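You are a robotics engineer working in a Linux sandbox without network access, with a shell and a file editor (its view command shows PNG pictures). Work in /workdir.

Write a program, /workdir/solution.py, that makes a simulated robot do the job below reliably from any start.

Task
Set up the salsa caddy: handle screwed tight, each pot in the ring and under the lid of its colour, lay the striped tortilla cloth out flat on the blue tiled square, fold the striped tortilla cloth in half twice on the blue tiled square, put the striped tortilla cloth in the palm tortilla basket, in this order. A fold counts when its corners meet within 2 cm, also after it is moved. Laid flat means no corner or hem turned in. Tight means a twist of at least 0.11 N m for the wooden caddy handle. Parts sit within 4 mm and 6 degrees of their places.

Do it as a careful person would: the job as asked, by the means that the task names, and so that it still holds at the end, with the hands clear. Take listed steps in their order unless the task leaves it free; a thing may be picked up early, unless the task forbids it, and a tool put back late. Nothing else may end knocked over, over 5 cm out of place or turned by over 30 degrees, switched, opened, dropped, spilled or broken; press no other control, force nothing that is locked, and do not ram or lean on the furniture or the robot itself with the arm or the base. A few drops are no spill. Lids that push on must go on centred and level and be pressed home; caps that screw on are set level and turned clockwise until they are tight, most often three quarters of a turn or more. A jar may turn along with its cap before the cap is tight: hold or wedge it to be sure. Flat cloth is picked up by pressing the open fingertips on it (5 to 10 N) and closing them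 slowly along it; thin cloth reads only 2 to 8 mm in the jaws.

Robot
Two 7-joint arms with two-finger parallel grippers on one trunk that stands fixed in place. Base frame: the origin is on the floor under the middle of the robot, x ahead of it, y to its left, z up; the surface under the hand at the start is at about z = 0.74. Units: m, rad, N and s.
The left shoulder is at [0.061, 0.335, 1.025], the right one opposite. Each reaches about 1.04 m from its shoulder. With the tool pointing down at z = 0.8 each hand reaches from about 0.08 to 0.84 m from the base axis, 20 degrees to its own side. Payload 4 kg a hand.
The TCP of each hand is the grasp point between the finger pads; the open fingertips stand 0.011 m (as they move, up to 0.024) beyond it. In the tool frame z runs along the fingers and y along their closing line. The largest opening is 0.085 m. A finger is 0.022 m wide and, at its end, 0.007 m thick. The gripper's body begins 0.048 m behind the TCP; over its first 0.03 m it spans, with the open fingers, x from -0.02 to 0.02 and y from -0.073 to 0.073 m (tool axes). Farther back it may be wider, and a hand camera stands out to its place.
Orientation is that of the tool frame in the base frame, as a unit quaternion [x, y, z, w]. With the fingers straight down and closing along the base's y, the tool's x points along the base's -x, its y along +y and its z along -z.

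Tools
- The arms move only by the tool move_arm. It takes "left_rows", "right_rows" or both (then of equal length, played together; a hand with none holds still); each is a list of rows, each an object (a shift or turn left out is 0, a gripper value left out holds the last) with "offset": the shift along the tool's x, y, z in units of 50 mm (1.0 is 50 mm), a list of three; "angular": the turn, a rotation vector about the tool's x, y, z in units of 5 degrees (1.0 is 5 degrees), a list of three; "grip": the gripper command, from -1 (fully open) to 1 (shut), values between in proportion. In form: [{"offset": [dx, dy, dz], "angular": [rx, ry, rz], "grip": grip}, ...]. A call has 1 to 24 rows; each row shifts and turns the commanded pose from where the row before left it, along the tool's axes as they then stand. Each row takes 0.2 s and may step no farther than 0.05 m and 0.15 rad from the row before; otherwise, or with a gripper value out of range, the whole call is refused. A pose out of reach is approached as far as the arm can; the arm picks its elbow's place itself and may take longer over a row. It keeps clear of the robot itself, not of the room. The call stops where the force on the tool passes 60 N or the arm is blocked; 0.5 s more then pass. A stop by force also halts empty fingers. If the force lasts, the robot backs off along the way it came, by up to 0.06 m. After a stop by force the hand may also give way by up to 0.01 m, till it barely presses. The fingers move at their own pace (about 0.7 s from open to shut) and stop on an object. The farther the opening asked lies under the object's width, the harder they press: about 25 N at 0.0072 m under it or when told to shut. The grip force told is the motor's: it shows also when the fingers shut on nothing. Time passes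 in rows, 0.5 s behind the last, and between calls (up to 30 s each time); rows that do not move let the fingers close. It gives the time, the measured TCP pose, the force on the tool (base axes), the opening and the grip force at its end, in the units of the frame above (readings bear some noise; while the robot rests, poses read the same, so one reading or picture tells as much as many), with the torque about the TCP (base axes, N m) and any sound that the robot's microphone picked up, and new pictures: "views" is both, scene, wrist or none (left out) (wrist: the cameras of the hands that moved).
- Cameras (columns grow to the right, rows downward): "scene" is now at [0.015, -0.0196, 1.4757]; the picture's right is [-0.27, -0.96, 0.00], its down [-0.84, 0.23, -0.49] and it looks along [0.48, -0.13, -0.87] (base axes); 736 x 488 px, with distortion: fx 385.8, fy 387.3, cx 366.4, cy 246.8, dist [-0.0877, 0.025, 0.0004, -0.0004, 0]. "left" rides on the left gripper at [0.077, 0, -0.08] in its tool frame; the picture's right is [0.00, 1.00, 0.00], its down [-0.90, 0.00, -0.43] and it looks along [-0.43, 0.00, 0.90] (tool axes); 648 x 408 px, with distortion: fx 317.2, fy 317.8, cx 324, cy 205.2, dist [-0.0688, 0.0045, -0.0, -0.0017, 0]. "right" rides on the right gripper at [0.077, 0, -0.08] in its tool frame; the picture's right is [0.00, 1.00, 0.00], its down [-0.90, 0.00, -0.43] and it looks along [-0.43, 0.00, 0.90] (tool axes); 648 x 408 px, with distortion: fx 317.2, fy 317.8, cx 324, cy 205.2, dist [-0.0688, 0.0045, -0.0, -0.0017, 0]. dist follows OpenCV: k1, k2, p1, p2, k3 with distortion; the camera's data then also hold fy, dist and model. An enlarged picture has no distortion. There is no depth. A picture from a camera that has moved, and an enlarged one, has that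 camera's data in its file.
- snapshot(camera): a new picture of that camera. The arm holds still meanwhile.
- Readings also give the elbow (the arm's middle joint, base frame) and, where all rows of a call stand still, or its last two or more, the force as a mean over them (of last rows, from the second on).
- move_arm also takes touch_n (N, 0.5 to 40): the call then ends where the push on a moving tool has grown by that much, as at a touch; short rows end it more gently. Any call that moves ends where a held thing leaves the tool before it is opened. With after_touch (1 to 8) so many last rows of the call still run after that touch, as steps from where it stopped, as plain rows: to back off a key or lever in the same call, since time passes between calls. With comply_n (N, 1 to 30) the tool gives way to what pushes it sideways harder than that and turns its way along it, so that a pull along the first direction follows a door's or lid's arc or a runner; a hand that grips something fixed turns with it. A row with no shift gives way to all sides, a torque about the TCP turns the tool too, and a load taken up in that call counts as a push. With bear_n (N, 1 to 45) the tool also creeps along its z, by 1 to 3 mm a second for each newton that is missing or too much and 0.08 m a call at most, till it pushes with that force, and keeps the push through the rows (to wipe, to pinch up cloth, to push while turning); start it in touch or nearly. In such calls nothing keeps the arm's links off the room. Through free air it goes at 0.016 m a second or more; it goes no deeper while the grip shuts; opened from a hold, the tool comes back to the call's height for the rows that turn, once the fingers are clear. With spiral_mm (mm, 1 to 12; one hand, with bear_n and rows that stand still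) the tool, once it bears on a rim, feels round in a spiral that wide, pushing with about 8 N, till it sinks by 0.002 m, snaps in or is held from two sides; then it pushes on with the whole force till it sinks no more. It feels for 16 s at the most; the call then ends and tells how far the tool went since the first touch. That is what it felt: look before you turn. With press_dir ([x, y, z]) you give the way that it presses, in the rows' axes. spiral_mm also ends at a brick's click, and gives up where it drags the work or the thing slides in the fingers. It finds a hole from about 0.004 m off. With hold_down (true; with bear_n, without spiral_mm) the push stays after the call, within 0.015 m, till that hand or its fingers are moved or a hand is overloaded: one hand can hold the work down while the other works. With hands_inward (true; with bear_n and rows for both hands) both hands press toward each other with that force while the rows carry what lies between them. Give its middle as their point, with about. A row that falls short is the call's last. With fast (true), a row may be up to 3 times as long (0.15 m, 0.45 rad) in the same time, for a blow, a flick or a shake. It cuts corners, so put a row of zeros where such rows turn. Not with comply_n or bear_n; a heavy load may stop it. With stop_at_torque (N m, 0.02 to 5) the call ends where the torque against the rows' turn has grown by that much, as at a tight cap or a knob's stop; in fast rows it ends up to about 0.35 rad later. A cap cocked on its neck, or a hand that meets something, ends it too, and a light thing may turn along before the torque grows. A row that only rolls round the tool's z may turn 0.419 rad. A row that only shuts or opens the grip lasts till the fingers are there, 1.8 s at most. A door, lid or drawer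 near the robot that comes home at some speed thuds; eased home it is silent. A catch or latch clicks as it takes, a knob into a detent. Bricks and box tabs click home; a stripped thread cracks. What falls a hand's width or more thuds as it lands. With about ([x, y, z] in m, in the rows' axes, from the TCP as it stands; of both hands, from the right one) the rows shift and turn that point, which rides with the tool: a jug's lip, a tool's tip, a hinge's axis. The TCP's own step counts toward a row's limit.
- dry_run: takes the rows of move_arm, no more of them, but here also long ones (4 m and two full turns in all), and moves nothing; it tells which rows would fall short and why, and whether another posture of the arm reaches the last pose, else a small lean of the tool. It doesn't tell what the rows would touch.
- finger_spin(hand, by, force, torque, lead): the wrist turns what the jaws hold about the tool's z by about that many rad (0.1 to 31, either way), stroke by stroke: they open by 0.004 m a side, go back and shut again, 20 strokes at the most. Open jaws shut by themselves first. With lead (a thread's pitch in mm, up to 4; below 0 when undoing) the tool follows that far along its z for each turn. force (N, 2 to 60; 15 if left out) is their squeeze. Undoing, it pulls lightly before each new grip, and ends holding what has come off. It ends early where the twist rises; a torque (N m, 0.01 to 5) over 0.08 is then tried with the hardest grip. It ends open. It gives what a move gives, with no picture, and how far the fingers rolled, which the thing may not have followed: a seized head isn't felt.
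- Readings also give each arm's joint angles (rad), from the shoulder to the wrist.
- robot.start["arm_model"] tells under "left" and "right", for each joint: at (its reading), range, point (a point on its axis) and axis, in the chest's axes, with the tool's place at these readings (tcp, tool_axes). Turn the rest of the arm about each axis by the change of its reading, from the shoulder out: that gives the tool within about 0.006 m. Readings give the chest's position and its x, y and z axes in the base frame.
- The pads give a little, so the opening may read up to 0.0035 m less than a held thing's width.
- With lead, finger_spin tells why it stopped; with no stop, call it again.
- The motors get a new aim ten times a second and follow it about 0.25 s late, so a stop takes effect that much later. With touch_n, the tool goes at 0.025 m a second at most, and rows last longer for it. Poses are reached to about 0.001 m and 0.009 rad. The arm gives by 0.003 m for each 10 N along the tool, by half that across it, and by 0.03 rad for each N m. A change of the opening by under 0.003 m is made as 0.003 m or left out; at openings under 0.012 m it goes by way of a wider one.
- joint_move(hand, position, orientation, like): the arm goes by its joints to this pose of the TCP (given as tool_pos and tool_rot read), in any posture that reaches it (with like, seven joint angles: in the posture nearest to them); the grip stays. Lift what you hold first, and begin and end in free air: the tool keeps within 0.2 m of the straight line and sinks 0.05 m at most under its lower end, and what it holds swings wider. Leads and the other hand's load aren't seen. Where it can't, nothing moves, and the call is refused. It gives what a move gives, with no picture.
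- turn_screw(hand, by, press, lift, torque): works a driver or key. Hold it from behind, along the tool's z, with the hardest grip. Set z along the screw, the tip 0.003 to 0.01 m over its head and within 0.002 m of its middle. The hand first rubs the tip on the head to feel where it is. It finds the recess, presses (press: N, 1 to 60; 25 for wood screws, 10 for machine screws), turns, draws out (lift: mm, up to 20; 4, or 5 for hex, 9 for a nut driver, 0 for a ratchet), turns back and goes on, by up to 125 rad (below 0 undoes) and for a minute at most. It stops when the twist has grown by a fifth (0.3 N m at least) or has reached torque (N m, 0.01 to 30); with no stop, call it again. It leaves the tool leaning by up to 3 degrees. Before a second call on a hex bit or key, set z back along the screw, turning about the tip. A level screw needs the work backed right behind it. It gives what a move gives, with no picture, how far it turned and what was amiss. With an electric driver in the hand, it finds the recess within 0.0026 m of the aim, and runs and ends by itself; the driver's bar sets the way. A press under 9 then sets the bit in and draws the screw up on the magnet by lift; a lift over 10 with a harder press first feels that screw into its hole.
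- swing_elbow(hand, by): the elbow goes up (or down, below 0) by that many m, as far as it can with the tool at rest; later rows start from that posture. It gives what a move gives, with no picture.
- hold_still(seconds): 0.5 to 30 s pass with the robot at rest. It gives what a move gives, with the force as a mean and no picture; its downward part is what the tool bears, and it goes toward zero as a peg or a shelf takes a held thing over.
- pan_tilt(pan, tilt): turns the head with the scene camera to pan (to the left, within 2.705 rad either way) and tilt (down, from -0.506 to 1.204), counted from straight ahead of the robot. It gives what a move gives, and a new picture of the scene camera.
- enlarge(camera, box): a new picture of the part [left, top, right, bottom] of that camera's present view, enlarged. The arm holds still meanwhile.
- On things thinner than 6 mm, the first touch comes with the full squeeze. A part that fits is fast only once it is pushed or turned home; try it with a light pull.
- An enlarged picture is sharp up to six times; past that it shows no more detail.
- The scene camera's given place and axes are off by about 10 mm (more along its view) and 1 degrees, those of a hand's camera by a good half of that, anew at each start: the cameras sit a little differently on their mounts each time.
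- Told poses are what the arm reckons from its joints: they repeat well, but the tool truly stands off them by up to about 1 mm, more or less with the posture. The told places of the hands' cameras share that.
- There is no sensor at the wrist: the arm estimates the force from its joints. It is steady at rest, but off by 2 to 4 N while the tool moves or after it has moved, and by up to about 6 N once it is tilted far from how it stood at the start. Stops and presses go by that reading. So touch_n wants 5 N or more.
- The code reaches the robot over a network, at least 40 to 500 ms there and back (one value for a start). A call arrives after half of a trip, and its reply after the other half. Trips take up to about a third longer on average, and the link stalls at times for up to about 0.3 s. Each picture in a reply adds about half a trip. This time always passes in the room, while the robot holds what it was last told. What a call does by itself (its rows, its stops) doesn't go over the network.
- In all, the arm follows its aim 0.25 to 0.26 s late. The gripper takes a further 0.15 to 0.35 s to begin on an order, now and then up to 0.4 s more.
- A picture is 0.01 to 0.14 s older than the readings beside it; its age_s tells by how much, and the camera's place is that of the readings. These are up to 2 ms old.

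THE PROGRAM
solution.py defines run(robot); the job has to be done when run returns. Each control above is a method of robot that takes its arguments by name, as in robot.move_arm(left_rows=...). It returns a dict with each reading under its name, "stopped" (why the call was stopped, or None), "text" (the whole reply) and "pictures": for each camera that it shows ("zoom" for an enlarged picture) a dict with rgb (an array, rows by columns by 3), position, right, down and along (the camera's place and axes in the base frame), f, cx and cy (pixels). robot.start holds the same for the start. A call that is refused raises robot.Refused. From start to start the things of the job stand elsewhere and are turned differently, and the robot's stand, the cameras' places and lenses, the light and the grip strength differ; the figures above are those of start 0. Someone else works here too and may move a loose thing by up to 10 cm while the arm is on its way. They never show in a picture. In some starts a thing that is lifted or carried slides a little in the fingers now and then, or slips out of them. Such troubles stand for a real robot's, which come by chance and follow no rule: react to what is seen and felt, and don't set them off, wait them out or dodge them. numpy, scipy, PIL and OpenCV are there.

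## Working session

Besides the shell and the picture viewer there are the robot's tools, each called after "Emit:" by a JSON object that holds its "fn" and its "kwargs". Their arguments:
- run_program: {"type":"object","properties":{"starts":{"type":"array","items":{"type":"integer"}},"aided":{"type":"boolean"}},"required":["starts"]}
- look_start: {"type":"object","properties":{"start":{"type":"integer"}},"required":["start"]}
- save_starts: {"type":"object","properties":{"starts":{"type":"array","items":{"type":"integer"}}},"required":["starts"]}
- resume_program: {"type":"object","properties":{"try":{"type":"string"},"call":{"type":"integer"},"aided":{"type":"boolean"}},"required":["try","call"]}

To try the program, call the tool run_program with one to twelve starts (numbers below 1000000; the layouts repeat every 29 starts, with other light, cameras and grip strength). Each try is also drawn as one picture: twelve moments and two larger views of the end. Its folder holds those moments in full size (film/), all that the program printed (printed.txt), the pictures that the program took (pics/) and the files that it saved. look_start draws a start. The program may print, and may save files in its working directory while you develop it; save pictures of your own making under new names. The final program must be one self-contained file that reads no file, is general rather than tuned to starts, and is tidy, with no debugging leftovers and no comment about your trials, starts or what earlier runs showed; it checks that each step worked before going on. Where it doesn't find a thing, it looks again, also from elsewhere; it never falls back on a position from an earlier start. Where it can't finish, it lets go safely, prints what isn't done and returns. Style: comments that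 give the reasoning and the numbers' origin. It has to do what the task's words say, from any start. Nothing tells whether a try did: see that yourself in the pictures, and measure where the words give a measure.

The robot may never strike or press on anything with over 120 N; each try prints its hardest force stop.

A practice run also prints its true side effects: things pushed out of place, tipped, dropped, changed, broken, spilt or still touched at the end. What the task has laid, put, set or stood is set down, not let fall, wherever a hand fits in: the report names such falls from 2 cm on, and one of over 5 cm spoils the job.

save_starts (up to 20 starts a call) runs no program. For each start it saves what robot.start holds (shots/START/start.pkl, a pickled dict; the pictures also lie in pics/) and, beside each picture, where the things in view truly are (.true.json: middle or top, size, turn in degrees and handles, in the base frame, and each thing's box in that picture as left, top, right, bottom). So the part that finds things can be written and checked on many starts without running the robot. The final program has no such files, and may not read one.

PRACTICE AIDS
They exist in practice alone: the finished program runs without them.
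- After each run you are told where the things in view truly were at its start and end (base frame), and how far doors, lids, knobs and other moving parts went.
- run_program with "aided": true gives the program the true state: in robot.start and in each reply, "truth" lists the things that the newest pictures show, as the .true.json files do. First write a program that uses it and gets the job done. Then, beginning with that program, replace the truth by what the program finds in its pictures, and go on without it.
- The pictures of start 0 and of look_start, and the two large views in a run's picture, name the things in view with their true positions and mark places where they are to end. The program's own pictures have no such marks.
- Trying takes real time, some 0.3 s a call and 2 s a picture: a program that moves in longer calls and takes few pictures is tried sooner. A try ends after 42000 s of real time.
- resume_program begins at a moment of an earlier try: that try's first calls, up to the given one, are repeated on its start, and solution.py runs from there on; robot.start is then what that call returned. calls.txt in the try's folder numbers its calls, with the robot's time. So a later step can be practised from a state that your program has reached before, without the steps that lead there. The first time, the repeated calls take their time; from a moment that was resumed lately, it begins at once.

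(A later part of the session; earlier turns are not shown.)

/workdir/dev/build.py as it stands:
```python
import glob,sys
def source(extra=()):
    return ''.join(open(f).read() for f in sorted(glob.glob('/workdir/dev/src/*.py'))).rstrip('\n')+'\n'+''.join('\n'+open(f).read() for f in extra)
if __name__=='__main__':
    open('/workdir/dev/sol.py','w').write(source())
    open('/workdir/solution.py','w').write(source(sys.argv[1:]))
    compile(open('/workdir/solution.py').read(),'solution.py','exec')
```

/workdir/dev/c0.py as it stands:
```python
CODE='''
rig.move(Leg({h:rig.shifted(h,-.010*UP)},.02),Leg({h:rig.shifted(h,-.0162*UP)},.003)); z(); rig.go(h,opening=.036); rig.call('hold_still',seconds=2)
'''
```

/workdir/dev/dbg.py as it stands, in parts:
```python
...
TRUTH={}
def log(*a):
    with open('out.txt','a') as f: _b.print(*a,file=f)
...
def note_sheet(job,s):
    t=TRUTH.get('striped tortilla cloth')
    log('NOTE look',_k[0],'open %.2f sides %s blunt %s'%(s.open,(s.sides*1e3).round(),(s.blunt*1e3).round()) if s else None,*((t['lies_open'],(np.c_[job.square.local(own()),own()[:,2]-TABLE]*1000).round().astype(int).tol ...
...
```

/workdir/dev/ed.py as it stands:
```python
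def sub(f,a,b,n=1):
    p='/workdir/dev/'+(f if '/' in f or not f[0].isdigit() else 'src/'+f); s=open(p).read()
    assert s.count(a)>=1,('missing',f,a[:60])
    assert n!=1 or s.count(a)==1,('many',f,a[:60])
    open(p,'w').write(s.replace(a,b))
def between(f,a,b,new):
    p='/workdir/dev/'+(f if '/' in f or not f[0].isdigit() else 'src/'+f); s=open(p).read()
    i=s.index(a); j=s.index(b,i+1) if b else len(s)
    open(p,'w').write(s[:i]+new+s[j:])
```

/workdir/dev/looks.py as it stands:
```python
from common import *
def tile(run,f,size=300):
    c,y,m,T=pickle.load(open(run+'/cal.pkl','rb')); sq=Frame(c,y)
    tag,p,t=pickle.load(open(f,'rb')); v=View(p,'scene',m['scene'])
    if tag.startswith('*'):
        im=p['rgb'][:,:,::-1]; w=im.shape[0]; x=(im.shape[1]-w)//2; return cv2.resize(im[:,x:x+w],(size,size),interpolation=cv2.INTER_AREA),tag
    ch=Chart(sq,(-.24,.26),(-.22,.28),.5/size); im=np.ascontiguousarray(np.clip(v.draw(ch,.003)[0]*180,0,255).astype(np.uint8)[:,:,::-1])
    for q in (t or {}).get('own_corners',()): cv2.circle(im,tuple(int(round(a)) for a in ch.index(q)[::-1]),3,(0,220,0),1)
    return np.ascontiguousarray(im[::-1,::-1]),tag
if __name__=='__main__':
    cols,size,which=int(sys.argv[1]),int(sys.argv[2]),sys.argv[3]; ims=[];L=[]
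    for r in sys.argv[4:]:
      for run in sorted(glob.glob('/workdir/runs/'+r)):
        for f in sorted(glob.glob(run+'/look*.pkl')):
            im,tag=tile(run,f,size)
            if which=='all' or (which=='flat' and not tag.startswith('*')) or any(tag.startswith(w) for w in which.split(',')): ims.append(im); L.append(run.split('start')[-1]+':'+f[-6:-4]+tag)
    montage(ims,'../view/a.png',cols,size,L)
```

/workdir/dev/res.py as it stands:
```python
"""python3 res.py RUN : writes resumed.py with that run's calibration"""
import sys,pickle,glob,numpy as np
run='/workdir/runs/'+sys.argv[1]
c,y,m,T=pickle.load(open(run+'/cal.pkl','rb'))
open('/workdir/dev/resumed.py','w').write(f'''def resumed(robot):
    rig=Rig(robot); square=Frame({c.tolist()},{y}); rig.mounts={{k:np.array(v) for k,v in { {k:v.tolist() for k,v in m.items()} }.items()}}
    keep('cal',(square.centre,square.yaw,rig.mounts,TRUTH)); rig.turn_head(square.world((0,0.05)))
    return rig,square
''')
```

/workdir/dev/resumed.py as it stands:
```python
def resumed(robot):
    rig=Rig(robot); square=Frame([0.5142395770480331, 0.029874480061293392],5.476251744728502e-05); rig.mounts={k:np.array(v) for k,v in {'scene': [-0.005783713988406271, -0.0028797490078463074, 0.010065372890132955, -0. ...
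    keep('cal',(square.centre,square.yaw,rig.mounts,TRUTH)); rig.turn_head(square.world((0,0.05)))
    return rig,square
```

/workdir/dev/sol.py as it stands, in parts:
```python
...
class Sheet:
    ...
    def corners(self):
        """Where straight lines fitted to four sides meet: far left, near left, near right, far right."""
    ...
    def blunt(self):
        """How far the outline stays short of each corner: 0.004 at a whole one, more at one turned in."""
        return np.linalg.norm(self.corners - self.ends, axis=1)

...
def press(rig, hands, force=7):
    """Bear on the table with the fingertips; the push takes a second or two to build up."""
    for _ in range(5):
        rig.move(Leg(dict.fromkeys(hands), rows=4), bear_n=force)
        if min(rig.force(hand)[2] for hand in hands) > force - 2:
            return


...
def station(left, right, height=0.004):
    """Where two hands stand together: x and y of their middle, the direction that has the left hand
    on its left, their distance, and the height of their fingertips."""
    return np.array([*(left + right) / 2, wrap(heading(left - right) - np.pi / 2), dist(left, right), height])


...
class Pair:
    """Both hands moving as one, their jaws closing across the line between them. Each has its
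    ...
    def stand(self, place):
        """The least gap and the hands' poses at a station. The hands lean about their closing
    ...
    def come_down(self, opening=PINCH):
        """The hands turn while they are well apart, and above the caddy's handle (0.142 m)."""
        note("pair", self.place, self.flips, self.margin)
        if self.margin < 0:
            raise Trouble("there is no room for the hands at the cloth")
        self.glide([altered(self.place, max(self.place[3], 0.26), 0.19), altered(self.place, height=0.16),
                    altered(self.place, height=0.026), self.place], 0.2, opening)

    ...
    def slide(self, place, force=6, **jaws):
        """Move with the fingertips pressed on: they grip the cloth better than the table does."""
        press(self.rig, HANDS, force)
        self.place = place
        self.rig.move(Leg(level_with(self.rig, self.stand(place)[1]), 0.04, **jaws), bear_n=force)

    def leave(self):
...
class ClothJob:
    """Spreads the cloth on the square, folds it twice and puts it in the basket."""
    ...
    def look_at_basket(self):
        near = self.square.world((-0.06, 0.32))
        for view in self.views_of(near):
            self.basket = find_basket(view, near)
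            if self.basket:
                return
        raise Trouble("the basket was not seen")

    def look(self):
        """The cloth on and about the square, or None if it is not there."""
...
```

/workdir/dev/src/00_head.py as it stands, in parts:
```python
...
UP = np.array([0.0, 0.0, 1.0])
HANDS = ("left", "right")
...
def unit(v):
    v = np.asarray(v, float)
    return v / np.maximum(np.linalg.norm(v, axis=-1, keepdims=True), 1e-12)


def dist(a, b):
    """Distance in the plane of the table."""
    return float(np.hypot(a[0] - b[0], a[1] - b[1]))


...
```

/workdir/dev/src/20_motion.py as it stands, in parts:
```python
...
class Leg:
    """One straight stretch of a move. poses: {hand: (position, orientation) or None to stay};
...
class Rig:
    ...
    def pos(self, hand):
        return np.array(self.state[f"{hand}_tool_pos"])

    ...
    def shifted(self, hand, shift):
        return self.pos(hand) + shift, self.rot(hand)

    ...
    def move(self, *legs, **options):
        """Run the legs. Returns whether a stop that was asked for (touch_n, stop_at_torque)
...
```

```bash
cd /workdir/dev; cat src/50_sheet.py src/55_grip.py; cat lk.py seq.py
```

```text
# ---------------------------------------------------------------- seeing the cloth

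CLOTH = 0.295               # side of the cloth, measured as it lies flat
BASKET = 0.21               # outer side of the basket, whose corners are rounded by 0.03
BASKET_HEIGHT = 0.04


def fabric(rgb):
    """Masks of what has the cloth's colours, and of its magenta stripes alone. Ratios of the
    colours are used, since shadows leave them much as they are."""
    red, green, blue = np.log(np.moveaxis(cv2.GaussianBlur(rgb, (0, 0), 0.8), -1, 0) + 0.02)
    warmth, pink = red - blue, (red + blue) / 2 - green     # warmth: tiles under -0.2, cloth 0.15, wood 0.58
    striped = (pink > 0.08) & (warmth > 0.12) & (blue > green - 0.05) & (blue - green > 0.6 * pink - 0.15)
    return striped | ((warmth > -0.06) & (warmth < 0.35) & (np.abs(pink) < 0.1)), striped & (pink > 0.35)


def fabric_on_weave(rgb):
    """The same in the basket, which tints the cloth; its weave has only a third as much blue as red."""
    stripes = fabric(rgb)[1]
    return grown(stripes, 1) | (rgb[..., 2] > 0.5 * rgb[..., 0] + 0.02), stripes


def ramp(value, bad, good):
    """A mark that goes from 0 at `bad` to 1 at `good`."""
    return np.clip((value - bad) / (good - bad), 0, 1)


class Block:
    """Something that stands on the table: a square with rounded corners, or a cylinder.
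    Of a hollow one only the wall is in the way."""

    def __init__(self, frame, width, radius, height, hollow=False):
        self.frame, self.radius, self.height, self.hollow = frame, radius, height, hollow
        self.straight = width / 2 - radius

    def outside(self, points):
        """How far points lie outside its outline; below 0 within."""
        past = np.abs(self.frame.local(points)) - self.straight
        return np.linalg.norm(np.maximum(past, 0), axis=-1) + np.minimum(past.max(axis=-1), 0) - self.radius

    def clearance(self, balls):
        """The least gap to any of the balls (x, y, z, radius)."""
        beside = np.abs(self.outside(balls)) if self.hollow else np.maximum(self.outside(balls), 0)
        return np.min(np.hypot(beside, np.maximum(balls[:, 2] - TABLE - self.height, 0)) - balls[:, 3])

    def silhouette(self, view, chart, height):
        """1 where it covers a chart that is drawn at that height."""
        rim = self.frame.world(np.sign(OUTWARD) * self.straight + OUTWARD * self.radius)
        rays = np.concatenate([above(rim, 0.005), above(rim, self.height)]) - view.pos
        points = view.pos + rays * (TABLE + height - view.pos[2]) / rays[:, 2:]
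        hull = cv2.convexHull(np.int32(chart.index(points)[:, ::-1] * 16))
        return cv2.fillConvexPoly(np.zeros(chart.xy.shape[:2], np.float32), hull, 1, shift=4)


def basket_at(frame):
    return Block(frame, BASKET, 0.03, BASKET_HEIGHT, hollow=True)


def find_basket(view, near):
    """The basket within 0.13 m of `near`: its opening, as a step up in yellow, is matched at every turn."""
    chart, small = (Chart(Frame(near), (-half, half), (-half, half), 0.002) for half in (0.289, 0.159))
    red, green, blue = np.log(np.moveaxis(cv2.GaussianBlur(view.draw(chart, BASKET_HEIGHT)[0], (0, 0), 1), -1, 0) + 0.01)
    yellow = np.clip(2 * green - red - blue, 0.12, 0.45)        # wood 0.1 to 0.25, the weave 0.3 and more
    found = []
    for yaw in np.radians(np.arange(-44, 46, 2)):
        basket = basket_at(Frame(near, yaw))
        # The outer walls count for neither side, since they take on the colour of what they face.
        within, around = (area * (1 - cv2.GaussianBlur(area, (0, 0), 4)) for area in
                          (np.float32(basket.outside(small.xy) < -0.004), 1 - basket.silhouette(view, small, BASKET_HEIGHT)))
        _, best, _, place = cv2.minMaxLoc(cv2.matchTemplate(yellow, within / within.sum() - around / around.sum(), cv2.TM_CCORR))
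        found.append((best, Frame(chart.point(place[::-1]) - small.origin, yaw)))
    contrast, frame = max(found, key=lambda entry: entry[0])
    note("basket", contrast, frame.centre, frame.yaw)
    return basket_at(frame) if contrast > 0.08 else None


def find_stripes(view, chart, height):
    """Points of the largest cluster of the cloth's stripes. Nothing else in the room is magenta,
    whereas the floor beyond the table's edge has much the cloth's hue."""
    rgb, seen = view.draw(chart, height)
    stripes = opened(fabric(rgb)[1] & seen, 1)
    points = chart.xy[stripes & main_blob(grown(stripes, round(0.04 / chart.cell)), stripes)]
    return points if len(points) * chart.cell ** 2 > 3e-4 else None


class Tip:
    """A corner of the cloth's outline, with the directions of the two edges that leave it."""

    def __init__(self, sheet, index):
        self.index, self.point = index, sheet.along(index)
        self.edges = unit([sheet.along(index + 45 * way) - sheet.along(index + 6 * way) for way in (1, -1)])
        self.inward = unit(self.edges.sum(axis=0))
        self.angle = np.arccos(np.clip(self.edges[0] @ self.edges[1], -1, 1))
        # A true corner of the cloth is square, and has one stripe, which runs along one of its edges.
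        # That stripe is 11 mm wide, and begins 18 mm from one hem and 30 mm from the opposite one.
        steps = np.arange(0.006, 0.056, 0.002)
        patch = self.point + steps[:, None, None] * self.edges[0] + steps[:, None] * self.edges[1]
        stripes = sheet.chart.read(sheet.stripes, patch)
        band = (steps > 0.013) & (steps < 0.047)
        match = max(ndimage.maximum_filter1d(side[band], 5, axis=0).mean(axis=1).max() - 4 * side[~band].mean()
                    for side in (stripes, stripes.T))
        self.true = ramp(match, 0.4, 0.9) * ramp(abs(self.angle - np.pi / 2), 0.65, 0.25)


class Sheet:
    """The cloth as one view shows it on a chart. What the `hidden` blocks cover is left out,
    since the caddy's stone and its white pot have the cloth's hue."""

    def __init__(self, view, chart, hidden=(), height=0.003, masks=fabric):
        self.chart = chart
        rgb, seen = view.draw(chart, height)
        for block in hidden:
            seen &= block.silhouette(view, chart, height) == 0
        mask, stripes = masks(rgb)
        mask = main_blob(opened(closed(mask & seen, 1), round(0.004 / chart.cell)), stripes)
        self.mask = ndimage.binary_fill_holes(mask)
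        self.stripes = stripes & self.mask
        if self.stripes.sum() * chart.cell ** 2 < 2e-4:
            raise Trouble("the cloth was not seen")
        self.open = self.mask.sum() * (chart.cell / CLOTH) ** 2     # the share of it that lies open
        self.centre = chart.xy[self.mask].mean(axis=0)
        self.depth = ndimage.distance_transform_edt(self.mask) * chart.cell
        edge = ndimage.gaussian_filter1d(chart.point(outline(self.mask)), 1.5, axis=0, mode="wrap")
        length = np.concatenate([[0], np.cumsum(np.linalg.norm(np.diff(edge, axis=0), axis=1))])
        self.edge = np.stack([np.interp(np.arange(0, length[-1], 0.001), length, values) for values in edge.T], axis=1)

    def along(self, millimetres):
        """Points of the outline, which runs anticlockwise."""
        return self.edge[millimetres % len(self.edge)]

    def farthest(self, direction):
        return Tip(self, np.argmax(self.edge @ direction))

    def tips(self):
        ahead, behind = (np.roll(self.edge, shift, axis=0) - self.edge for shift in (-25, 25))
        angle = np.angle((behind @ [1, 1j]) / (ahead @ [1, 1j])) % (2 * np.pi)
        sharpest = (angle == ndimage.minimum_filter1d(angle, 45, mode="wrap")) & (angle < 2.65)
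        return [Tip(self, index) for index in np.flatnonzero(sharpest)]

    def hem(self):
        """How much each point of the outline looks like a hem: stripes run along a hem or square
        to it, while a chance fold cuts them at any angle. Angles times four make the two alike."""
        down, across = np.gradient(cv2.GaussianBlur(np.float32(self.stripes), (0, 0), 1.5))
        slope = (down + 1j * across) * np.exp(1j * self.chart.frame.yaw) * (self.depth > 0.006)
        grain, weight = (ndimage.gaussian_filter(layer, 0.015 / self.chart.cell)
                         for layer in (slope ** 4, np.abs(slope) ** 4))
        grain /= weight + 1e-7
        tangent = unit(np.roll(self.edge, -12, axis=0) - np.roll(self.edge, 12, axis=0)) @ [1, 1j]
        rows, cols = np.round(self.chart.index(self.edge)).astype(int).T
        return np.real(grain[rows, cols] / tangent ** 4)

    def corners(self):
        """Where straight lines fitted to four sides meet: far left, near left, near right, far right."""
        frame, size = bounding_box(self.edge, self.chart.frame.yaw)
        local = frame.local(self.edge)
        side = np.argmin(np.hstack([size / 2 - local, size / 2 + local]), axis=1)
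        lines = []
        for number in range(4):
            dx, dy, x, y = cv2.fitLine(np.float32(self.edge[side == number] * 1000), cv2.DIST_L1, 0, 0.01, 0.001)[:, 0]
            lines.append(np.cross([x / 1000, y / 1000, 1], [dx, dy, 0]))
        meets = np.cross(lines, np.roll(lines, -1, axis=0))
        return meets[:, :2] / (meets[:, 2:] + 1e-9)

    @property
    def sides(self):
        """Lengths of the left, near, right and far side."""
        return np.linalg.norm(self.corners - np.roll(self.corners, -1, axis=0), axis=1)

    def ends(self):
        """The points of the outline that lie nearest to the corners."""
        return self.edge[np.linalg.norm(self.corners[:, None] - self.edge, axis=-1).argmin(axis=1)]

    @property
    def blunt(self):
        """How far the outline stays short of each corner: 0.004 at a whole one, more at one turned in."""
        return np.linalg.norm(self.corners - self.ends, axis=1)

    def handholds(self):
        """Pairs of places to hang the cloth up by, each with a mark and the direction in which the
        rest of the cloth lies. Best is a whole hem with its two corners. Hung by part of a hem, the
        cloth comes down with the next hem in the open, and two corners are neighbours two times in three."""
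        for first, second in itertools.permutations(self.tips, 2):
            length = (second.index - first.index) % len(self.edge)
            chord = dist(first.point, second.point)
            if not 0.115 < chord < 1.1 * CLOTH:
                continue
            hem = ramp(np.roll(self.hem, -first.index)[12:length - 12].mean(), 0.0, 0.75)
            hem *= ramp(chord * 1000 / length, 0.8, 0.94)
            mark = hem * min(chord / CLOTH, 1) + 0.25 * (first.true + second.true)
            along = unit(second.point - first.point)
            inward = toward(heading(along) + np.pi / 2)
            # Whole corners are pinched so far in that the hem itself stays out of the jaws.
            places = [first.point + 0.018 * along + 0.03 * inward, second.point - 0.018 * along + 0.03 * inward]
            if hem < 0.3 or chord < 0.85 * CLOTH or self.chart.read(self.depth, places).min() < 0.012:
                # Where a hem ends in a fold, a second layer lies under its last part.
                places = [tip.point + 0.023 * tip.inward if hem < 0.3 or tip.true > 0.5 else
                          self.along(tip.index + way * round(np.interp(tip.angle, (1.7, 2.1), (18, 28)))) + 0.016 * inward
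                          for tip, way in ((first, 1), (second, -1))]
            yield mark, places, inward if hem > 0.3 else self.centre - np.mean(places, axis=0)


# ---------------------------------------------------------------- holding the cloth

PINCH = 0.04                # opening from which flat cloth buckles up surely, in a ridge 2 cm high
HELD = 0.0009               # shut jaws read 0, or 0.0015 and more with cloth in them
# A hand as balls (x, y, z, radius) in its tool frame, measured in pictures: fingers and their
# links, the camera and its bracket, the box opposite to that, the body and the wrist.
HAND_SHAPE = np.array([(0, 0.02, 0.008, 0.014), (0, -0.02, 0.008, 0.014), (0, 0.035, -0.025, 0.018),
                       (0, -0.035, -0.025, 0.018), (0, 0.045, -0.06, 0.025), (0, -0.045, -0.06, 0.025),
                       (0.08, 0, -0.088, 0.024), (0.06, 0, -0.125, 0.025), (-0.042, 0, -0.085, 0.026),
                       (0, 0, -0.1, 0.045), (0, 0, -0.16, 0.05), (0, 0, -0.23, 0.06), (0, 0, -0.31, 0.07)])


def hand_balls(pose):
    return np.column_stack([pose[0] + HAND_SHAPE[:, :3] @ pose[1].T, HAND_SHAPE[:, 3]])


def tips_at(hand, xy, height, yaw, lean=(0, 0, 0)):
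    """The pose that has the fingertips at this place; on the table, level with each other if it can be."""
    arguments = hand, above(xy, height), pointing_down(yaw, lean), (0, 0, fingertips(PINCH / 2))
    pose = within_reach(*arguments, level_jaws=height < 0.03)
    return pose if pose[1][2, 2] < -np.cos(0.62) else within_reach(*arguments)


def room(hand, pose, blocks):
    """The hand's gap to the blocks. A lean that lifts a fingertip off the table counts as no room."""
    gap = min(block.clearance(hand_balls(pose)) for block in blocks)
    return min(gap, 0.2 - abs(pose[1][2, 1])) if pose[0][2] < TABLE + 0.04 else gap


def press(rig, hands, force=7):
    """Bear on the table with the fingertips; the push takes a second or two to build up."""
    for _ in range(5):
        rig.move(Leg(dict.fromkeys(hands), rows=4), bear_n=force)
        if min(rig.force(hand)[2] for hand in hands) > force - 2:
            return


def level_with(rig, poses):
    """The poses, at the height at which the hands now bear on the table."""
    return {hand: (np.append(pos[:2], rig.pos(hand)[2]), rot) for hand, (pos, rot) in poses.items()}


def pinch(rig, goals, force=7):
    """Press on the cloth and close slowly along it, while the hands slide to their goals.
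    Returns whether every hand has got some of it."""
    hands = list(goals)
    press(rig, hands, force)
    goals = level_with(rig, goals)
    for _ in range(3):
        width = max(rig.opening(hand) for hand in hands)
        try:
            rig.move(Leg(goals, opening=(width, 0), rows=width / 0.0041 + 0.1), Leg(dict.fromkeys(hands), rows=2),
                     bear_n=force)
            break
        except Slipped:     # a heap that gives way between the fingers is reported so too
            pass
    note("pinch", [rig.opening(hand) for hand in hands], [rig.state[hand + "_finger_force"] for hand in hands])
    return min(rig.opening(hand) for hand in hands) > HELD


def check_hold(rig, hands):
    if min(rig.opening(hand) for hand in hands) < HELD:
        raise Slipped("the cloth slipped out of the fingers")


def station(left, right, height=0.004):
    """Where two hands stand together: x and y of their middle, the direction that has the left hand
    on its left, their distance, and the height of their fingertips."""
    return np.array([*(left + right) / 2, wrap(heading(left - right) - np.pi / 2), dist(left, right), height])


def altered(place, span=None, height=None):
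    return np.array([*place[:3], place[3] if span is None else span, place[4] if height is None else height])


def stations(frame, span, path):
    """The stations of a path that is given as (x in the frame, height)."""
    return [np.array([*frame.world((x, 0)), frame.yaw, span, height]) for x, height in path]


class Pair:
    """Both hands moving as one, their jaws closing across the line between them. Each has its
    camera on the outside or (flipped) on the inside, as suits the stations on its `route` best."""

    def __init__(self, rig, blocks, route):
        self.rig, self.blocks, self.place = rig, blocks, route[0]
        options = []
        for self.flips in itertools.product((0, np.pi), repeat=2):
            gaps, poses = zip(*map(self.stand, route))
            turns = np.unwrap([[wrist_turn(hand, pos, yaw_and_lean(rot)[0]) for hand, (pos, rot) in both.items()]
                               for both in poses], axis=0)
            options.append((min(*gaps, 0.05 * (3.15 - np.abs(turns).max())) - 1e-4 * sum(self.flips), self.flips))
        self.margin, self.flips = max(options)

    def stand(self, place):
        """The least gap and the hands' poses at a station. The hands lean about their closing
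        lines, no more than keeps them 0.015 m off each other and off what stands about."""
        frame, leans = Frame(place[:2], place[2]), np.arange(-0.35, 0.36, 0.05)
        yaws = place[2] + np.add(self.flips, (-np.pi / 2, np.pi / 2))
        poses = [[tips_at(hand, frame.world((0, SIDE[hand] * place[3] / 2)), place[4], yaw, lean * pointing_down(yaw)[:, 1])
                  for lean in leans] for hand, yaw in zip(HANDS, yaws)]
        left, right = (np.array([hand_balls(pose) for pose in side]) for side in poses)
        left, right = left[:, None, :, None], right[None, :, None, :]
        between = (np.linalg.norm(left[..., :3] - right[..., :3], axis=-1) - left[..., 3] - right[..., 3]).min(axis=(2, 3))
        free = np.minimum.outer(*([room(hand, pose, self.blocks) for pose in side] for hand, side in zip(HANDS, poses)))
        gaps, slant = np.minimum(np.minimum(between, free), 0.015), np.add.outer(leans ** 2, leans ** 2)
        best = np.unravel_index(np.argmax(gaps - 0.04 * slant), gaps.shape)
        return gaps[best] - 0.01 * slant[best], {hand: side[number] for hand, side, number in zip(HANDS, poses, best)}

    def glide(self, route, speed=0.13, opening=None, **options):
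        legs = []
        for place in route:
            steps = np.linspace(self.place, place, 2 + int(abs(place[2] - self.place[2]) / 0.24))[1:]
            legs += [Leg(self.stand(step)[1], speed if self.place[4] > 0.055 else speed / 2, opening) for step in steps]
            self.place = place
        return self.rig.move(*legs, **options)

    def come_down(self, opening=PINCH):
        """The hands turn while they are well apart, and above the caddy's handle (0.142 m)."""
        note("pair", self.place, self.flips, self.margin)
        if self.margin < 0:
            raise Trouble("there is no room for the hands at the cloth")
        self.glide([altered(self.place, max(self.place[3], 0.26), 0.19), altered(self.place, height=0.16),
                    altered(self.place, height=0.026), self.place], 0.2, opening)

    def lift(self, height, then):
        self.glide([altered(self.place, height=height), then])
        self.rig.move(Leg(dict.fromkeys(HANDS), rows=3))        # lets the cloth stop swinging
        note("lifted", [self.rig.opening(hand) for hand in HANDS])
        check_hold(self.rig, HANDS)

    def pinch(self, place, force=7):
        self.place = place
        return pinch(self.rig, self.stand(place)[1], force)

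    def slide(self, place, force=6, **jaws):
        """Move with the fingertips pressed on: they grip the cloth better than the table does."""
        press(self.rig, HANDS, force)
        self.place = place
        self.rig.move(Leg(level_with(self.rig, self.stand(place)[1]), 0.04, **jaws), bear_n=force)

    def leave(self):
        for place in (altered(self.place, height=0.04), altered(self.place, height=0.16),
                      altered(self.place, max(self.place[3], 0.26), 0.2)):
            try:
                self.glide([place], 0.2)
            except Slipped:     # open fingers that come off the cloth can be reported so too
                self.glide([place], 0.2)


"""lk.py COLS SIZE RUNPREFIX start:look,look ..."""
from looks import *
import re
def pinches(run):
    out={};k=0;last=''
    for l in open(run+'/out.txt'):
        if l.startswith('NOTE look'): k=int(l.split()[2])
        if l.startswith('  #'): last=l
        if l.startswith('NOTE pinch'): out.setdefault(k,[]).extend((eval(p),float(o)) for p,o in re.findall(r'p=(\[.*?\]).*? o=([-\d.e]+)',last))
    return out
cols,size=int(sys.argv[1]),int(sys.argv[2]); ims=[];L=[]
for a in sys.argv[4:]:
    s,ks=a.split(':'); run=f'/workdir/runs/{sys.argv[3]}_start{s}'; P=pinches(run)
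    c,y,m,T=pickle.load(open(run+'/cal.pkl','rb')); sq=Frame(c,y)
    if '-' in ks: ks=','.join(map(str,range(int(ks.split('-')[0]),int(ks.split('-')[1])+1)))
    for k in ks.split(','):
        if not os.path.exists(f'{run}/look{int(k):02d}.pkl'): continue
        tag,p,t=pickle.load(open(f'{run}/look{int(k):02d}.pkl','rb'))
        if tag=='*': ims.append(tile(run,f'{run}/look{int(k):02d}.pkl',size)[0]); L.append(f'{s}:{k}'); continue
        v=View(p,'scene',m['scene']); ch=Chart(sq,(-.19,.19),(-.19,.19),.38/size)
        im=np.ascontiguousarray(np.clip(v.draw(ch,.003)[0]*170,0,255).astype(np.uint8)[:size,:size,::-1][::-1,::-1])
        px=lambda q:tuple(size-1-int(round(a)) for a in ch.index(q)[::-1])
        for i,q in enumerate(t['own_corners'] if t else ()):
            col=(0,160,0) if q[2]<.7425 else (255,0,0); cv2.circle(im,px(q),2,col,1); cv2.putText(im,'ABCD'[i],px(q),0,.45,col,1)
        for q,o in P.get(int(k),()): cv2.drawMarker(im,px(q),(0,0,0),cv2.MARKER_CROSS,10,1)
        ims.append(im); L.append(f"{s}:{k} {t['lies_open'] if t else ''} "+' '.join('%.1f'%(o*1e3) for q,o in P.get(int(k),())))
montage(ims,'../view/a.png',cols,size,L)
import sys,glob,re
for r in sys.argv[1:]:
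  for run in sorted(glob.glob('/workdir/runs/'+r),key=lambda p:(p.split('_start')[0],int(p.split('start')[-1]))):
    o=[]
    for l in open(run+'/out.txt'):
        w=l.split()
        if l.startswith('NOTE look'): o.append('\n   ' [:0]+'| %s:%s'%(w[2],w[4] if w[3]=='open' else '-'))
        elif l.startswith('NOTE hold'): o.append('H%.1f%s'%(float(w[2]),'+' if float(w[-2])>0 else '-'))
        elif l.startswith('NOTE stretched'): o.append('s%s%d'%(w[2][0],float(w[3])*1e3))
        elif l.startswith('NOTE trail'): o.append('T')
        elif l.startswith('NOTE smooth'): o.append('S')
        elif l.startswith('NOTE act'): o.append(' '.join(w[2:]))
        elif l.startswith('NOTE DONE'): o.append('DONE')
        elif l.startswith('PRINT') or re.match(r'^\w*\.?\w*(Error|Trouble|Slipped)',l) or l.startswith(('Trouble','Slipped')): o.append('['+l.strip().replace('PRINT ','').replace('flatten: ','')[:60]+']')
    print(run.split('/')[-1],' '.join(o))
```

```bash
cd /workdir/dev; python3 seq.py '028*' | cut -c1-420; python3 lk.py 4 380 028 67:10-13 76:4-7
```

```text
028_start60 CADDY@589 | 1:- | 2:0.25 T | 3:0.23 T | 4:0.23 H0.7- sT187 | 5:0.37 H1.1+ sF258 | 6:0.89 S2:43x S3:24 | 7:0.92 S1:19 | 8:0.96 S0:11 | 9:0.97 H1.5+ | 10:0.97 S1:16 | 11:0.99 S3:9 | 12:0.98 S0:10 | 13:0.98 S2:11x | 14:0.49 | 15:0.27 | 16:- | 17:0.25 DONE END 9
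028_start63 [place: the red pot did not go into its seat] CADDY@672 | 1:0.03 | 2:0.24 H0.5- sF263 | 3:0.31 H0.6+ sT147 | 4:0.54 H0.6+ sT184 | 5:0.67 H1.3+ sT217 | 6:0.88 S2:43 | 7:0.88 S3:38 | 8:0.91 S1:14 | 9:0.95 S0:9 | 10:0.96 H1.5- | 11:0.91 S2:41 | 12:0.97 S0:11 | 13:0.97 H1.5- | 14:0.94 S2:33 [a pose was out of reach] | 15:0.94 S1:12 | 16:0.96 S3:15 | 17:0.97 S0:10 | 18:0.97 H1.5- | 19:0.96 S2:13 | 20:0.96 S0:1
028_start65 CADDY@632 | 1:- | 2:0.29 H0.6- sT113 | 3:0.39 H0.4+ sT245 | 4:0.47 H1.1- sT243 | 5:0.91 S0:30 | 6:0.93 S2:40 | 7:0.94 S1:33 | 8:0.93 S3:12x H1.5+ | 9:0.92 S2:48 | 10:0.96 S0:12 | 11:0.97 S3:9 | 12:0.97 | 13:0.50 | 14:0.27 | 15:0.26 | 16:0.09 | 17:0.26 DONE END 27
028_start66 [place: the white pot did not go into its seat] [place: stopped in row 1 (right hand): the held thing left th] [place: the white pot did not go into its seat] [place: the white pot did not go into its seat] [Not done: white pot, red lid, green lid, white lid, cloth] DONE END 192
028_start67 [place: stopped in row 12 (right hand): the held thing left t] CADDY@592 | 1:0.03 | 2:0.26 H0.5- sT168 | 3:0.53 H1.1+ sT232 | 4:0.88 S3:53 | 5:0.92 S2:18 | 6:0.93 S0:13 | 7:0.95 S1:15 | 8:0.96 H1.5+ | 9:0.94 S2:46 | 10:0.97 S0:13 | 11:0.97 S1:9 | 12:0.98 S3:9 | 13:0.98 H1.5+ | 14:0.99 S1:16 | 15:0.99 S0:11 | 16:0.99 H1.7+ | 17:0.99 S1:16 | 18:0.99 S0:11 | 19:0.98 S2:10 | 20:0.98 H1.5+ | 21:0.98 S2:17 | 22
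028_start72 [place: the red pot did not go into its seat] CADDY@739 | 1:0.02 | 2:0.34 H0.7- sT122 | 3:0.66 H1.2+ sT238 | 4:0.92 S2:41x S0:28 | 5:0.96 S3:12 | 6:0.98 S1:9 | 7:0.99 | 8:0.50 | 9:0.26 | 10:0.26 | 11:0.06 | 12:0.26 DONE END 20
028_start73 [place: the white pot did not go into its seat] CADDY@744 | 1:0.01 | 2:0.28 H0.6- sT103 | 3:0.52 H1.4+ sT233 | 4:0.75 H1.4+ sT217 | 5:0.82 H1.5+ sF257 | 6:0.90 S2:37 | 7:0.96 S0:25 | 8:0.98 S3:11 | 9:0.98 | 10:0.49 | 11:0.27 | 12:- | 13:0.25 DONE END 4
028_start74 [place: the red pot did not go into its seat] [place: the red pot did not go into its seat] [place: the red pot did not go into its seat] [place: the red pot did not go into its seat] [Not done: red pot, green pot, white pot, red lid, green lid,] DONE END 124
028_start76 CADDY@733 | 1:- | 2:0.40 T | 3:0.49 H1.1+ sT200 | 4:0.78 H1.2- sF261 | 5:0.97 H1.5- | 6:0.97 H1.4- | 7:0.97 H1.5- | 8:0.97 H1.5- | 9:0.97 H1.6- | 10:0.97 H1.5- | 11:0.97 H1.5- | 12:0.97 H1.5- | 13:0.97 H1.5- | 14:0.98 H1.6- | 15:0.97 H1.4+ | 16:0.78 H1.5- | 17:0.97 H1.5- | 18:0.97 H1.5- | 19:0.97 H1.5+ sT243 | 20:0.97 H1.7+ | 21:0.97 H1.5+ | 22:0.97 H1.8+ END 405
028_start82 [place: a pose was out of reach] [place: the jaws read 0.064 m, not the width of the green pot] [place: the jaws read 0.064 m, not the width of the green pot] [place: a pose was out of reach] [Not done: green pot, white pot, red lid, green lid, white li] DONE END 162
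028_start85 CADDY@696 | 1:- | 2:0.31 H0.5- sT167 | 3:0.49 H1.3+ sT240 | 4:0.87 S0:40 [a pose was out of reach] | 5:0.87 S1:35 | 6:0.95 S2:15x S3:15 | 7:0.96 H1.5+ [a pinch got no cloth] | 8:0.93 S1:28 | 9:0.97 S2:12x S3:11 | 10:0.98 H1.6+ | 11:0.98 S1:14 | 12:0.98 | 13:0.50 | 14:0.27 | 15:0.09 | 16:0.26 DONE END 5
028_start86 [mount_handle: the handle was not seen standing] [mount_handle: the handle was not seen standing] [place: the handle was not seen standing] [place: the handle was not seen standing] [place: the red lid is not seen in its place] [place: the base is no longer where it was seen] [place: the base's three rings were not seen] [place: the base's three rings were not seen] [place: the base's three rings were not
```

View /workdir/view/a.png

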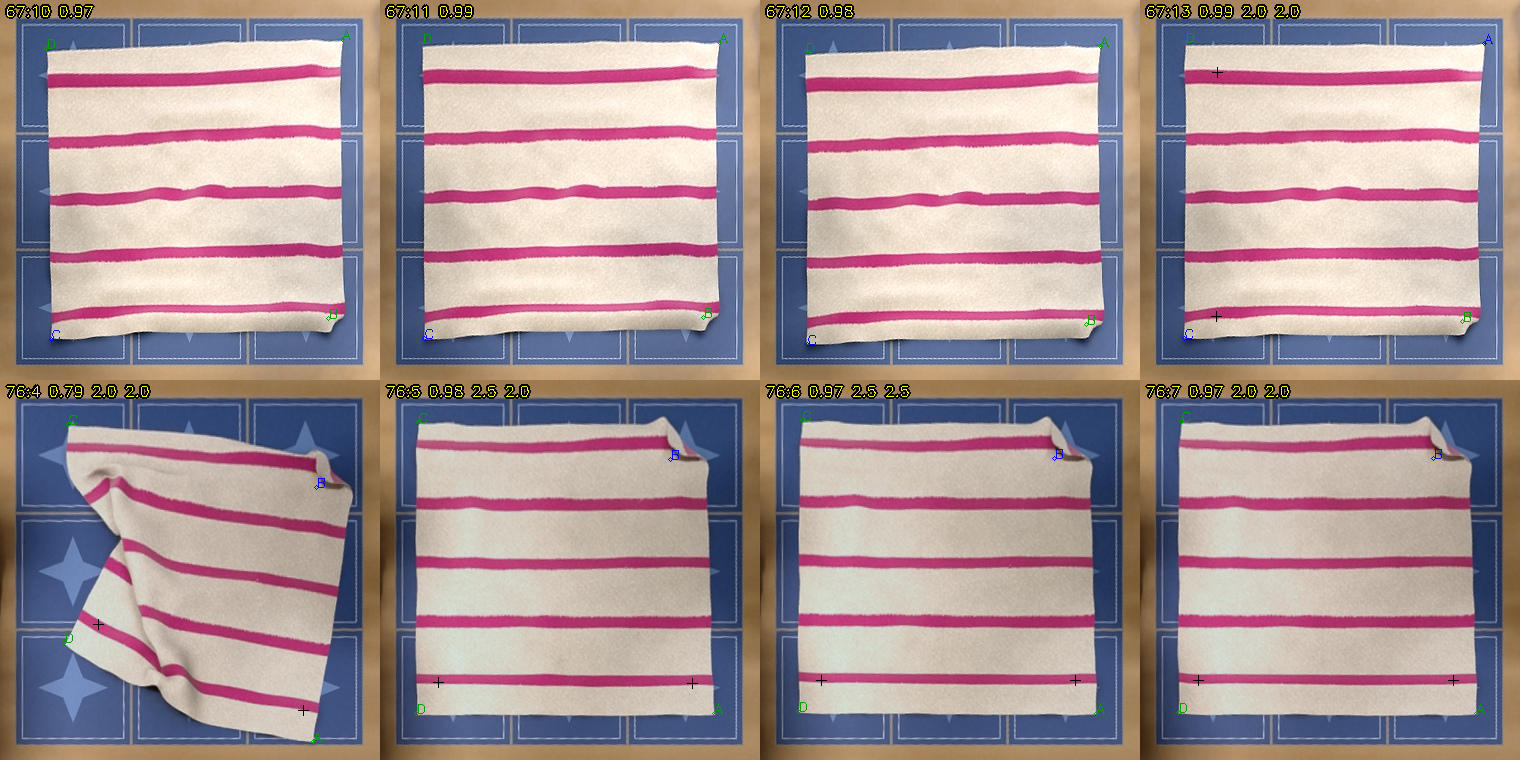

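```bash
cd /workdir/dev; python3 lk.py 6 255 028 67:3,4,5,8,9,22 76:3,15,16,19,20,22; grep -n "NOTE look \(5\|13\) " -B4 ../runs/028_start76/out.txt ../runs/028_start67/out.txt | cut -c1-100 | grep -v basket; cat z10.py z7.py
```

```text
../runs/028_start76/out.txt-499-  #400 move_arm t=915.7 real=1268  l[13] p=[0.4613, 0.3386, 1.051] F
../runs/028_start76/out.txt-500-  #401 enlarge scene
../runs/028_start76/out.txt-501-  #402 enlarge scene
../runs/028_start76/out.txt:503:NOTE look 5 open 0.97 sides [289. 295. 290. 286.] blunt [ 5.  3.  3.
--
../runs/028_start76/out.txt-681-  #534 move_arm t=1285.6 real=2810  l[13] p=[0.4609, 0.3391, 1.0502]
../runs/028_start76/out.txt-682-  #535 enlarge scene
../runs/028_start76/out.txt-683-  #536 enlarge scene
../runs/028_start76/out.txt:685:NOTE look 13 open 0.97 sides [289. 297. 290. 288.] blunt [ 4.  3.  4
--
../runs/028_start67/out.txt-463-  #360 move_arm t=745.0 real=1091  l[13] p=[0.4606, 0.3974, 1.0519] 
../runs/028_start67/out.txt-464-  #361 enlarge scene
../runs/028_start67/out.txt-465-  #362 enlarge scene
../runs/028_start67/out.txt:467:NOTE look 5 open 0.92 sides [286. 287. 283. 270.] blunt [5. 4. 3. 6.
--
../runs/028_start67/out.txt-592-  #455 move_arm t=941.7 real=1421  l[13] p=[0.4595, 0.3962, 1.0508] 
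../runs/028_start67/out.txt-593-  #456 enlarge scene
../runs/028_start67/out.txt-594-  #457 enlarge scene
../runs/028_start67/out.txt:596:NOTE look 13 open 0.98 sides [291. 290. 288. 293.] blunt [ 4.  1. 11
def run(robot):
    rig,sq=resumed(robot)
    try:
        c=ClothJob(rig,sq,np.array(TRUTH['stone caddy base']['centre'][:2]))
        c.do(); log('NOTE DONE')
    except Exception: log(_tb.format_exc())
    o=own(); log('END',TRUTH['striped tortilla cloth'],np.linalg.norm(o[:,None]-o,axis=2).max())
ROUNDS=5
def run(robot):
    rig=Rig(robot)
    try:
        sq=persist(find_workplace,rig); keep('cal',(sq.centre,sq.yaw,rig.mounts,TRUTH))
        c=ClothJob(rig,sq,np.array(TRUTH['stone caddy base']['centre'][:2]))
        c.do(); log('NOTE DONE')
    except Exception: log(_tb.format_exc())
    o=own(); log('END',TRUTH['striped tortilla cloth'],np.linalg.norm(o[:,None]-o,axis=2).max())
```

View /workdir/view/a.png

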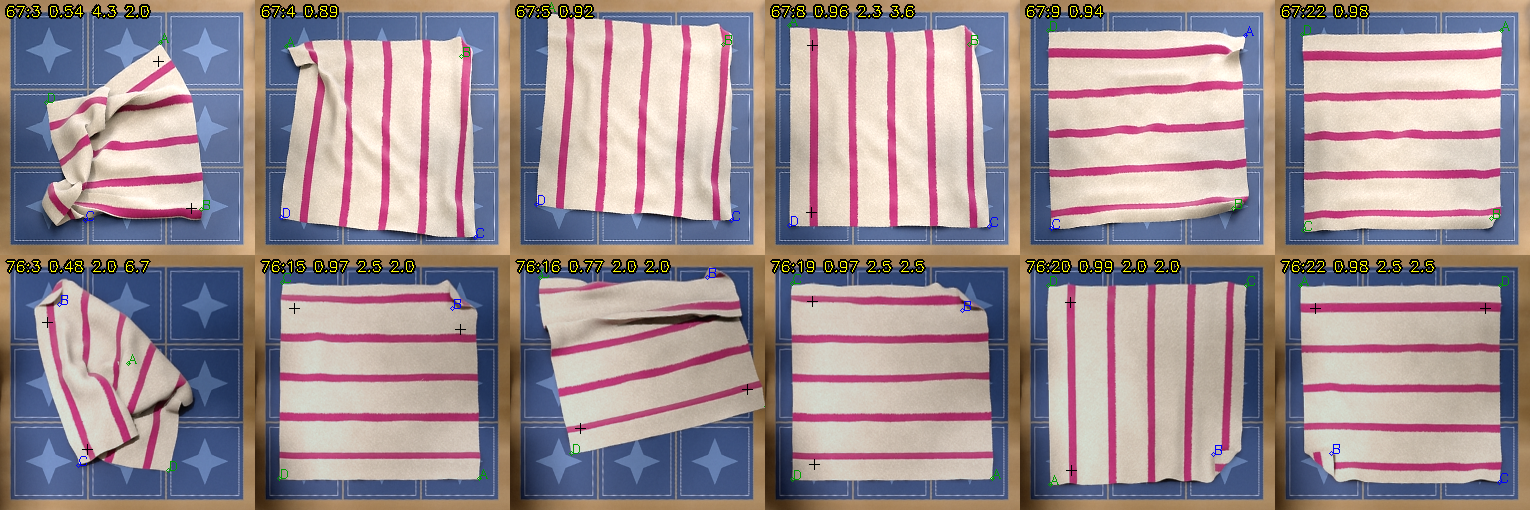

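```bash
cd /workdir/dev; cat > z12.py <<'E'
def run(robot):
    rig,sq=resumed(robot)
    try:
        c=ClothJob(rig,sq,np.array(TRUTH['stone caddy base']['centre'][:2]))
        s=c.look(); c.look_at_basket(); note_sheet(c,s)
        for kind,a,b,force in OPS:
            n=np.argmax(s.blunt); corner,d=s.corners[n],s.blunt[n]; u=unit(s.centre-corner)
            if d<.008: break
            anchor=corner+.26*u
            P=[corner+(k*d+m)*u for k,m in (a,b)]
            routes=[[station(*[p,anchor][::o]) for p in P] for o in (1,-1)]
            pair,end=max(((Pair(rig,c.blocks,r),r[1]) for r in routes if abs(r[0][2])<1.9),key=lambda p:p[0].margin)
            pair.come_down(.005)
            if kind=='slide': pair.slide(end,force)
            else:
                press(rig,HANDS,5); h=min(HANDS,key=lambda h:dist(rig.pos(h),corner)); pos,rot=pair.stand(end)[1][h]
                z=rig.pos(h)[2]+force/1e3
                rig.move(Leg({h:rig.shifted(h,force/1e3*UP)}),Leg({h:(np.append(pos[:2],z),rot)},.04)); pair.place=end
            pair.leave(); s=c.look(); note_sheet(c,s)
    except Exception: log(_tb.format_exc())
E
echo "OPS=[('slide',(1.5,0),(3.5,.012),8)]*2" > c0.py; python3 res.py 028_start67; python3 build.py dbg.py resumed.py c0.py z12.py
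```

```text
(no output)
```

Emit:
{"fn": "resume_program", "kwargs": {"try": "028_start67", "call": 457, "aided": true}}

```text
start 67: the program ran to its end; ended at 980 s after 23 calls; force stops 0; side effects: none; picture: runs/055_start67/film.png
truly, at the start (base frame, m): stone caddy base middle [0.689, -0.219, 0.756], turned 89.0 degrees; red salsa pot middle [0.515, -0.211, 0.769], turned -90.0 degrees; red pot lid middle [0.437, -0.248, 0.763], turned -86.0 degrees; green salsa pot middle [0.515, -0.289, 0.769], turned -90.0 degrees; green pot lid middle [0.406, -0.4, 0.763], turned -44.0 degrees; white cream pot middle [0.497, -0.364, 0.769], turned -177.0 degrees; white pot lid middle [0.431, -0.109, 0.755], turned -148.0 degrees; wooden caddy handle middle [0.505, -0.445, 0.81], turned -90.0 degrees; striped tortilla cloth middle [0.774, 0.368, 0.757], its own corners [[0.893, 0.327, 0.741], [0.848, 0.385, 0.745], [0.715, 0.363, 0.741], [0.762, 0.285, 0.741]], 25% lying open; blue tiled square top [0.565, 0.03, 0.74], turned 90.0 degrees; tortilla basket top [0.498, 0.349, 0.745], turned -88.0 degrees; purple prep board middle [0.475, -0.325, 0.744], turned -90.0 degrees; palm tortilla basket middle [0.498, 0.349, 0.76], turned -88.0 degrees
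truly, at the end (base frame, m): stone caddy base middle [0.69, -0.263, 0.756], turned 90.0 degrees; red salsa pot middle [0.626, -0.262, 0.779], turned -58.0 degrees; red pot lid middle [0.626, -0.262, 0.809], turned -62.0 degrees; green salsa pot middle [0.721, -0.319, 0.779], turned -87.0 degrees; green pot lid middle [0.72, -0.32, 0.809], turned -30.0 degrees; white cream pot middle [0.722, -0.208, 0.779], turned -164.0 degrees; white pot lid middle [0.723, -0.207, 0.809], turned -173.0 degrees; wooden caddy handle middle [0.69, -0.263, 0.82], turned -64.0 degrees; striped tortilla cloth middle [0.566, 0.028, 0.742], its own corners [[0.711, -0.124, 0.743], [0.439, -0.1, 0.741], [0.416, 0.175, 0.745], [0.71, 0.174, 0.741]], 98% lying open; blue tiled square top [0.565, 0.03, 0.74], turned 90.0 degrees; tortilla basket top [0.498, 0.349, 0.745], turned -88.0 degrees; palm tortilla basket middle [0.498, 0.349, 0.76], turned -88.0 degrees; purple prep board middle [0.475, -0.325, 0.744], turned -90.0 degrees
```

```bash
cd /workdir/dev; echo "OPS=[('slide',(1.6,0),(.4,-.01),8)]*2" > c0.py; python3 res.py 028_start76; python3 build.py dbg.py resumed.py c0.py z12.py
```

```text
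(no output)
```

Emit:
{"fn": "resume_program", "kwargs": {"try": "028_start76", "call": 402, "aided": true}}

```text
start 76: the program ran to its end; ended at 942 s after 14 calls; force stops 0; side effects: tortilla cloth on the floor; picture: runs/056_start76/film.png
truly, at the start (base frame, m): stone caddy base middle [0.658, -0.358, 0.756], turned 92.0 degrees; red salsa pot middle [0.455, -0.256, 0.765], turned -4.0 degrees; red pot lid middle [0.373, -0.584, 0.761], turned -153.0 degrees; green salsa pot middle [0.499, -0.383, 0.769], turned 38.0 degrees; green pot lid middle [0.346, -0.379, 0.763], turned 87.0 degrees; white cream pot middle [0.395, -0.47, 0.769], turned -126.0 degrees; white pot lid middle [0.37, -0.291, 0.763], turned 167.0 degrees; wooden caddy handle middle [0.455, -0.545, 0.81], turned -90.0 degrees; striped tortilla cloth middle [0.707, 0.329, 0.756], its own corners [[0.773, 0.249, 0.741], [0.765, 0.332, 0.744], [0.699, 0.348, 0.766], [0.747, 0.293, 0.77]], 21% lying open; blue tiled square top [0.515, -0.07, 0.74], turned 90.0 degrees; tortilla basket top [0.446, 0.239, 0.745], turned -95.0 degrees; purple prep board middle [0.425, -0.425, 0.744], turned -90.0 degrees; palm tortilla basket middle [0.446, 0.239, 0.76], turned -95.0 degrees
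truly, at the end (base frame, m): stone caddy base middle [0.65, -0.379, 0.756], turned 92.0 degrees; red salsa pot middle [0.586, -0.381, 0.779], turned -49.0 degrees; red pot lid middle [0.586, -0.382, 0.809], turned -148.0 degrees; green salsa pot middle [0.683, -0.433, 0.779], turned 26.0 degrees; green pot lid middle [0.683, -0.432, 0.809], turned 91.0 degrees; white cream pot middle [0.68, -0.322, 0.779], turned -105.0 degrees; white pot lid middle [0.679, -0.321, 0.809], turned 160.0 degrees; wooden caddy handle middle [0.65, -0.379, 0.82], turned -60.0 degrees; striped tortilla cloth middle [0.493, 0.511, 0.012], its own corners [[0.432, 0.628, 0.001], [0.573, 0.54, 0.015], [0.444, 0.41, 0.001], [0.379, 0.547, 0.001]], 31% lying open; blue tiled square top [0.515, -0.07, 0.74], turned 90.0 degrees; tortilla basket top [0.446, 0.239, 0.745], turned -95.0 degrees; purple prep board middle [0.425, -0.425, 0.744], turned -90.0 degrees; palm tortilla basket middle [0.446, 0.239, 0.76], turned -95.0 degrees
```

```bash
cd /workdir/dev; python3 - <<'E'
from ed import *
sub('lk.py',"s,ks=a.split(':'); run=f'/workdir/runs/{sys.argv[3]}_start{s}'","s,ks=a.split(':'); run=f'/workdir/runs/{sys.argv[3]}_start{s}' if sys.argv[3]!='-' else glob.glob(f'/workdir/runs/{s}*')[0]")
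E
grep -h "NOTE look\|Error\|Trouble" ../runs/05[56]*/out.txt; python3 lk.py 6 255 - 055:1-3 056:1-3
```

```text
NOTE look 1 open 0.98 sides [291. 290. 288. 293.] blunt [ 3.  1. 11.  1.] 0.99 [[146, -155, 3], [-132, -133, 1], [-149, 145, 5], [147, 144, 1]]
NOTE look 2 open 0.97 sides [292. 288. 281. 294.] blunt [ 4.  2. 10.  1.] 0.98 [[146, -154, 3], [-127, -130, 1], [-148, 145, 5], [147, 144, 1]]
NOTE look 3 open 0.97 sides [292. 288. 280. 293.] blunt [ 4.  3. 11.  1.] 0.98 [[146, -154, 3], [-126, -130, 1], [-148, 145, 5], [146, 144, 1]]
NOTE look 1 open 0.97 sides [287. 295. 290. 287.] blunt [ 5.  3.  3. 28.] 0.98 [[-144, -145, 1], [110, -101, 18], [147, 151, 1], [-144, 153, 1]]
NOTE look 2 None 0.31 [[-83, 698, -739], [58, 610, -725], [-71, 480, -739], [-136, 617, -739]]
AttributeError: 'NoneType' object has no attribute 'blunt'
```

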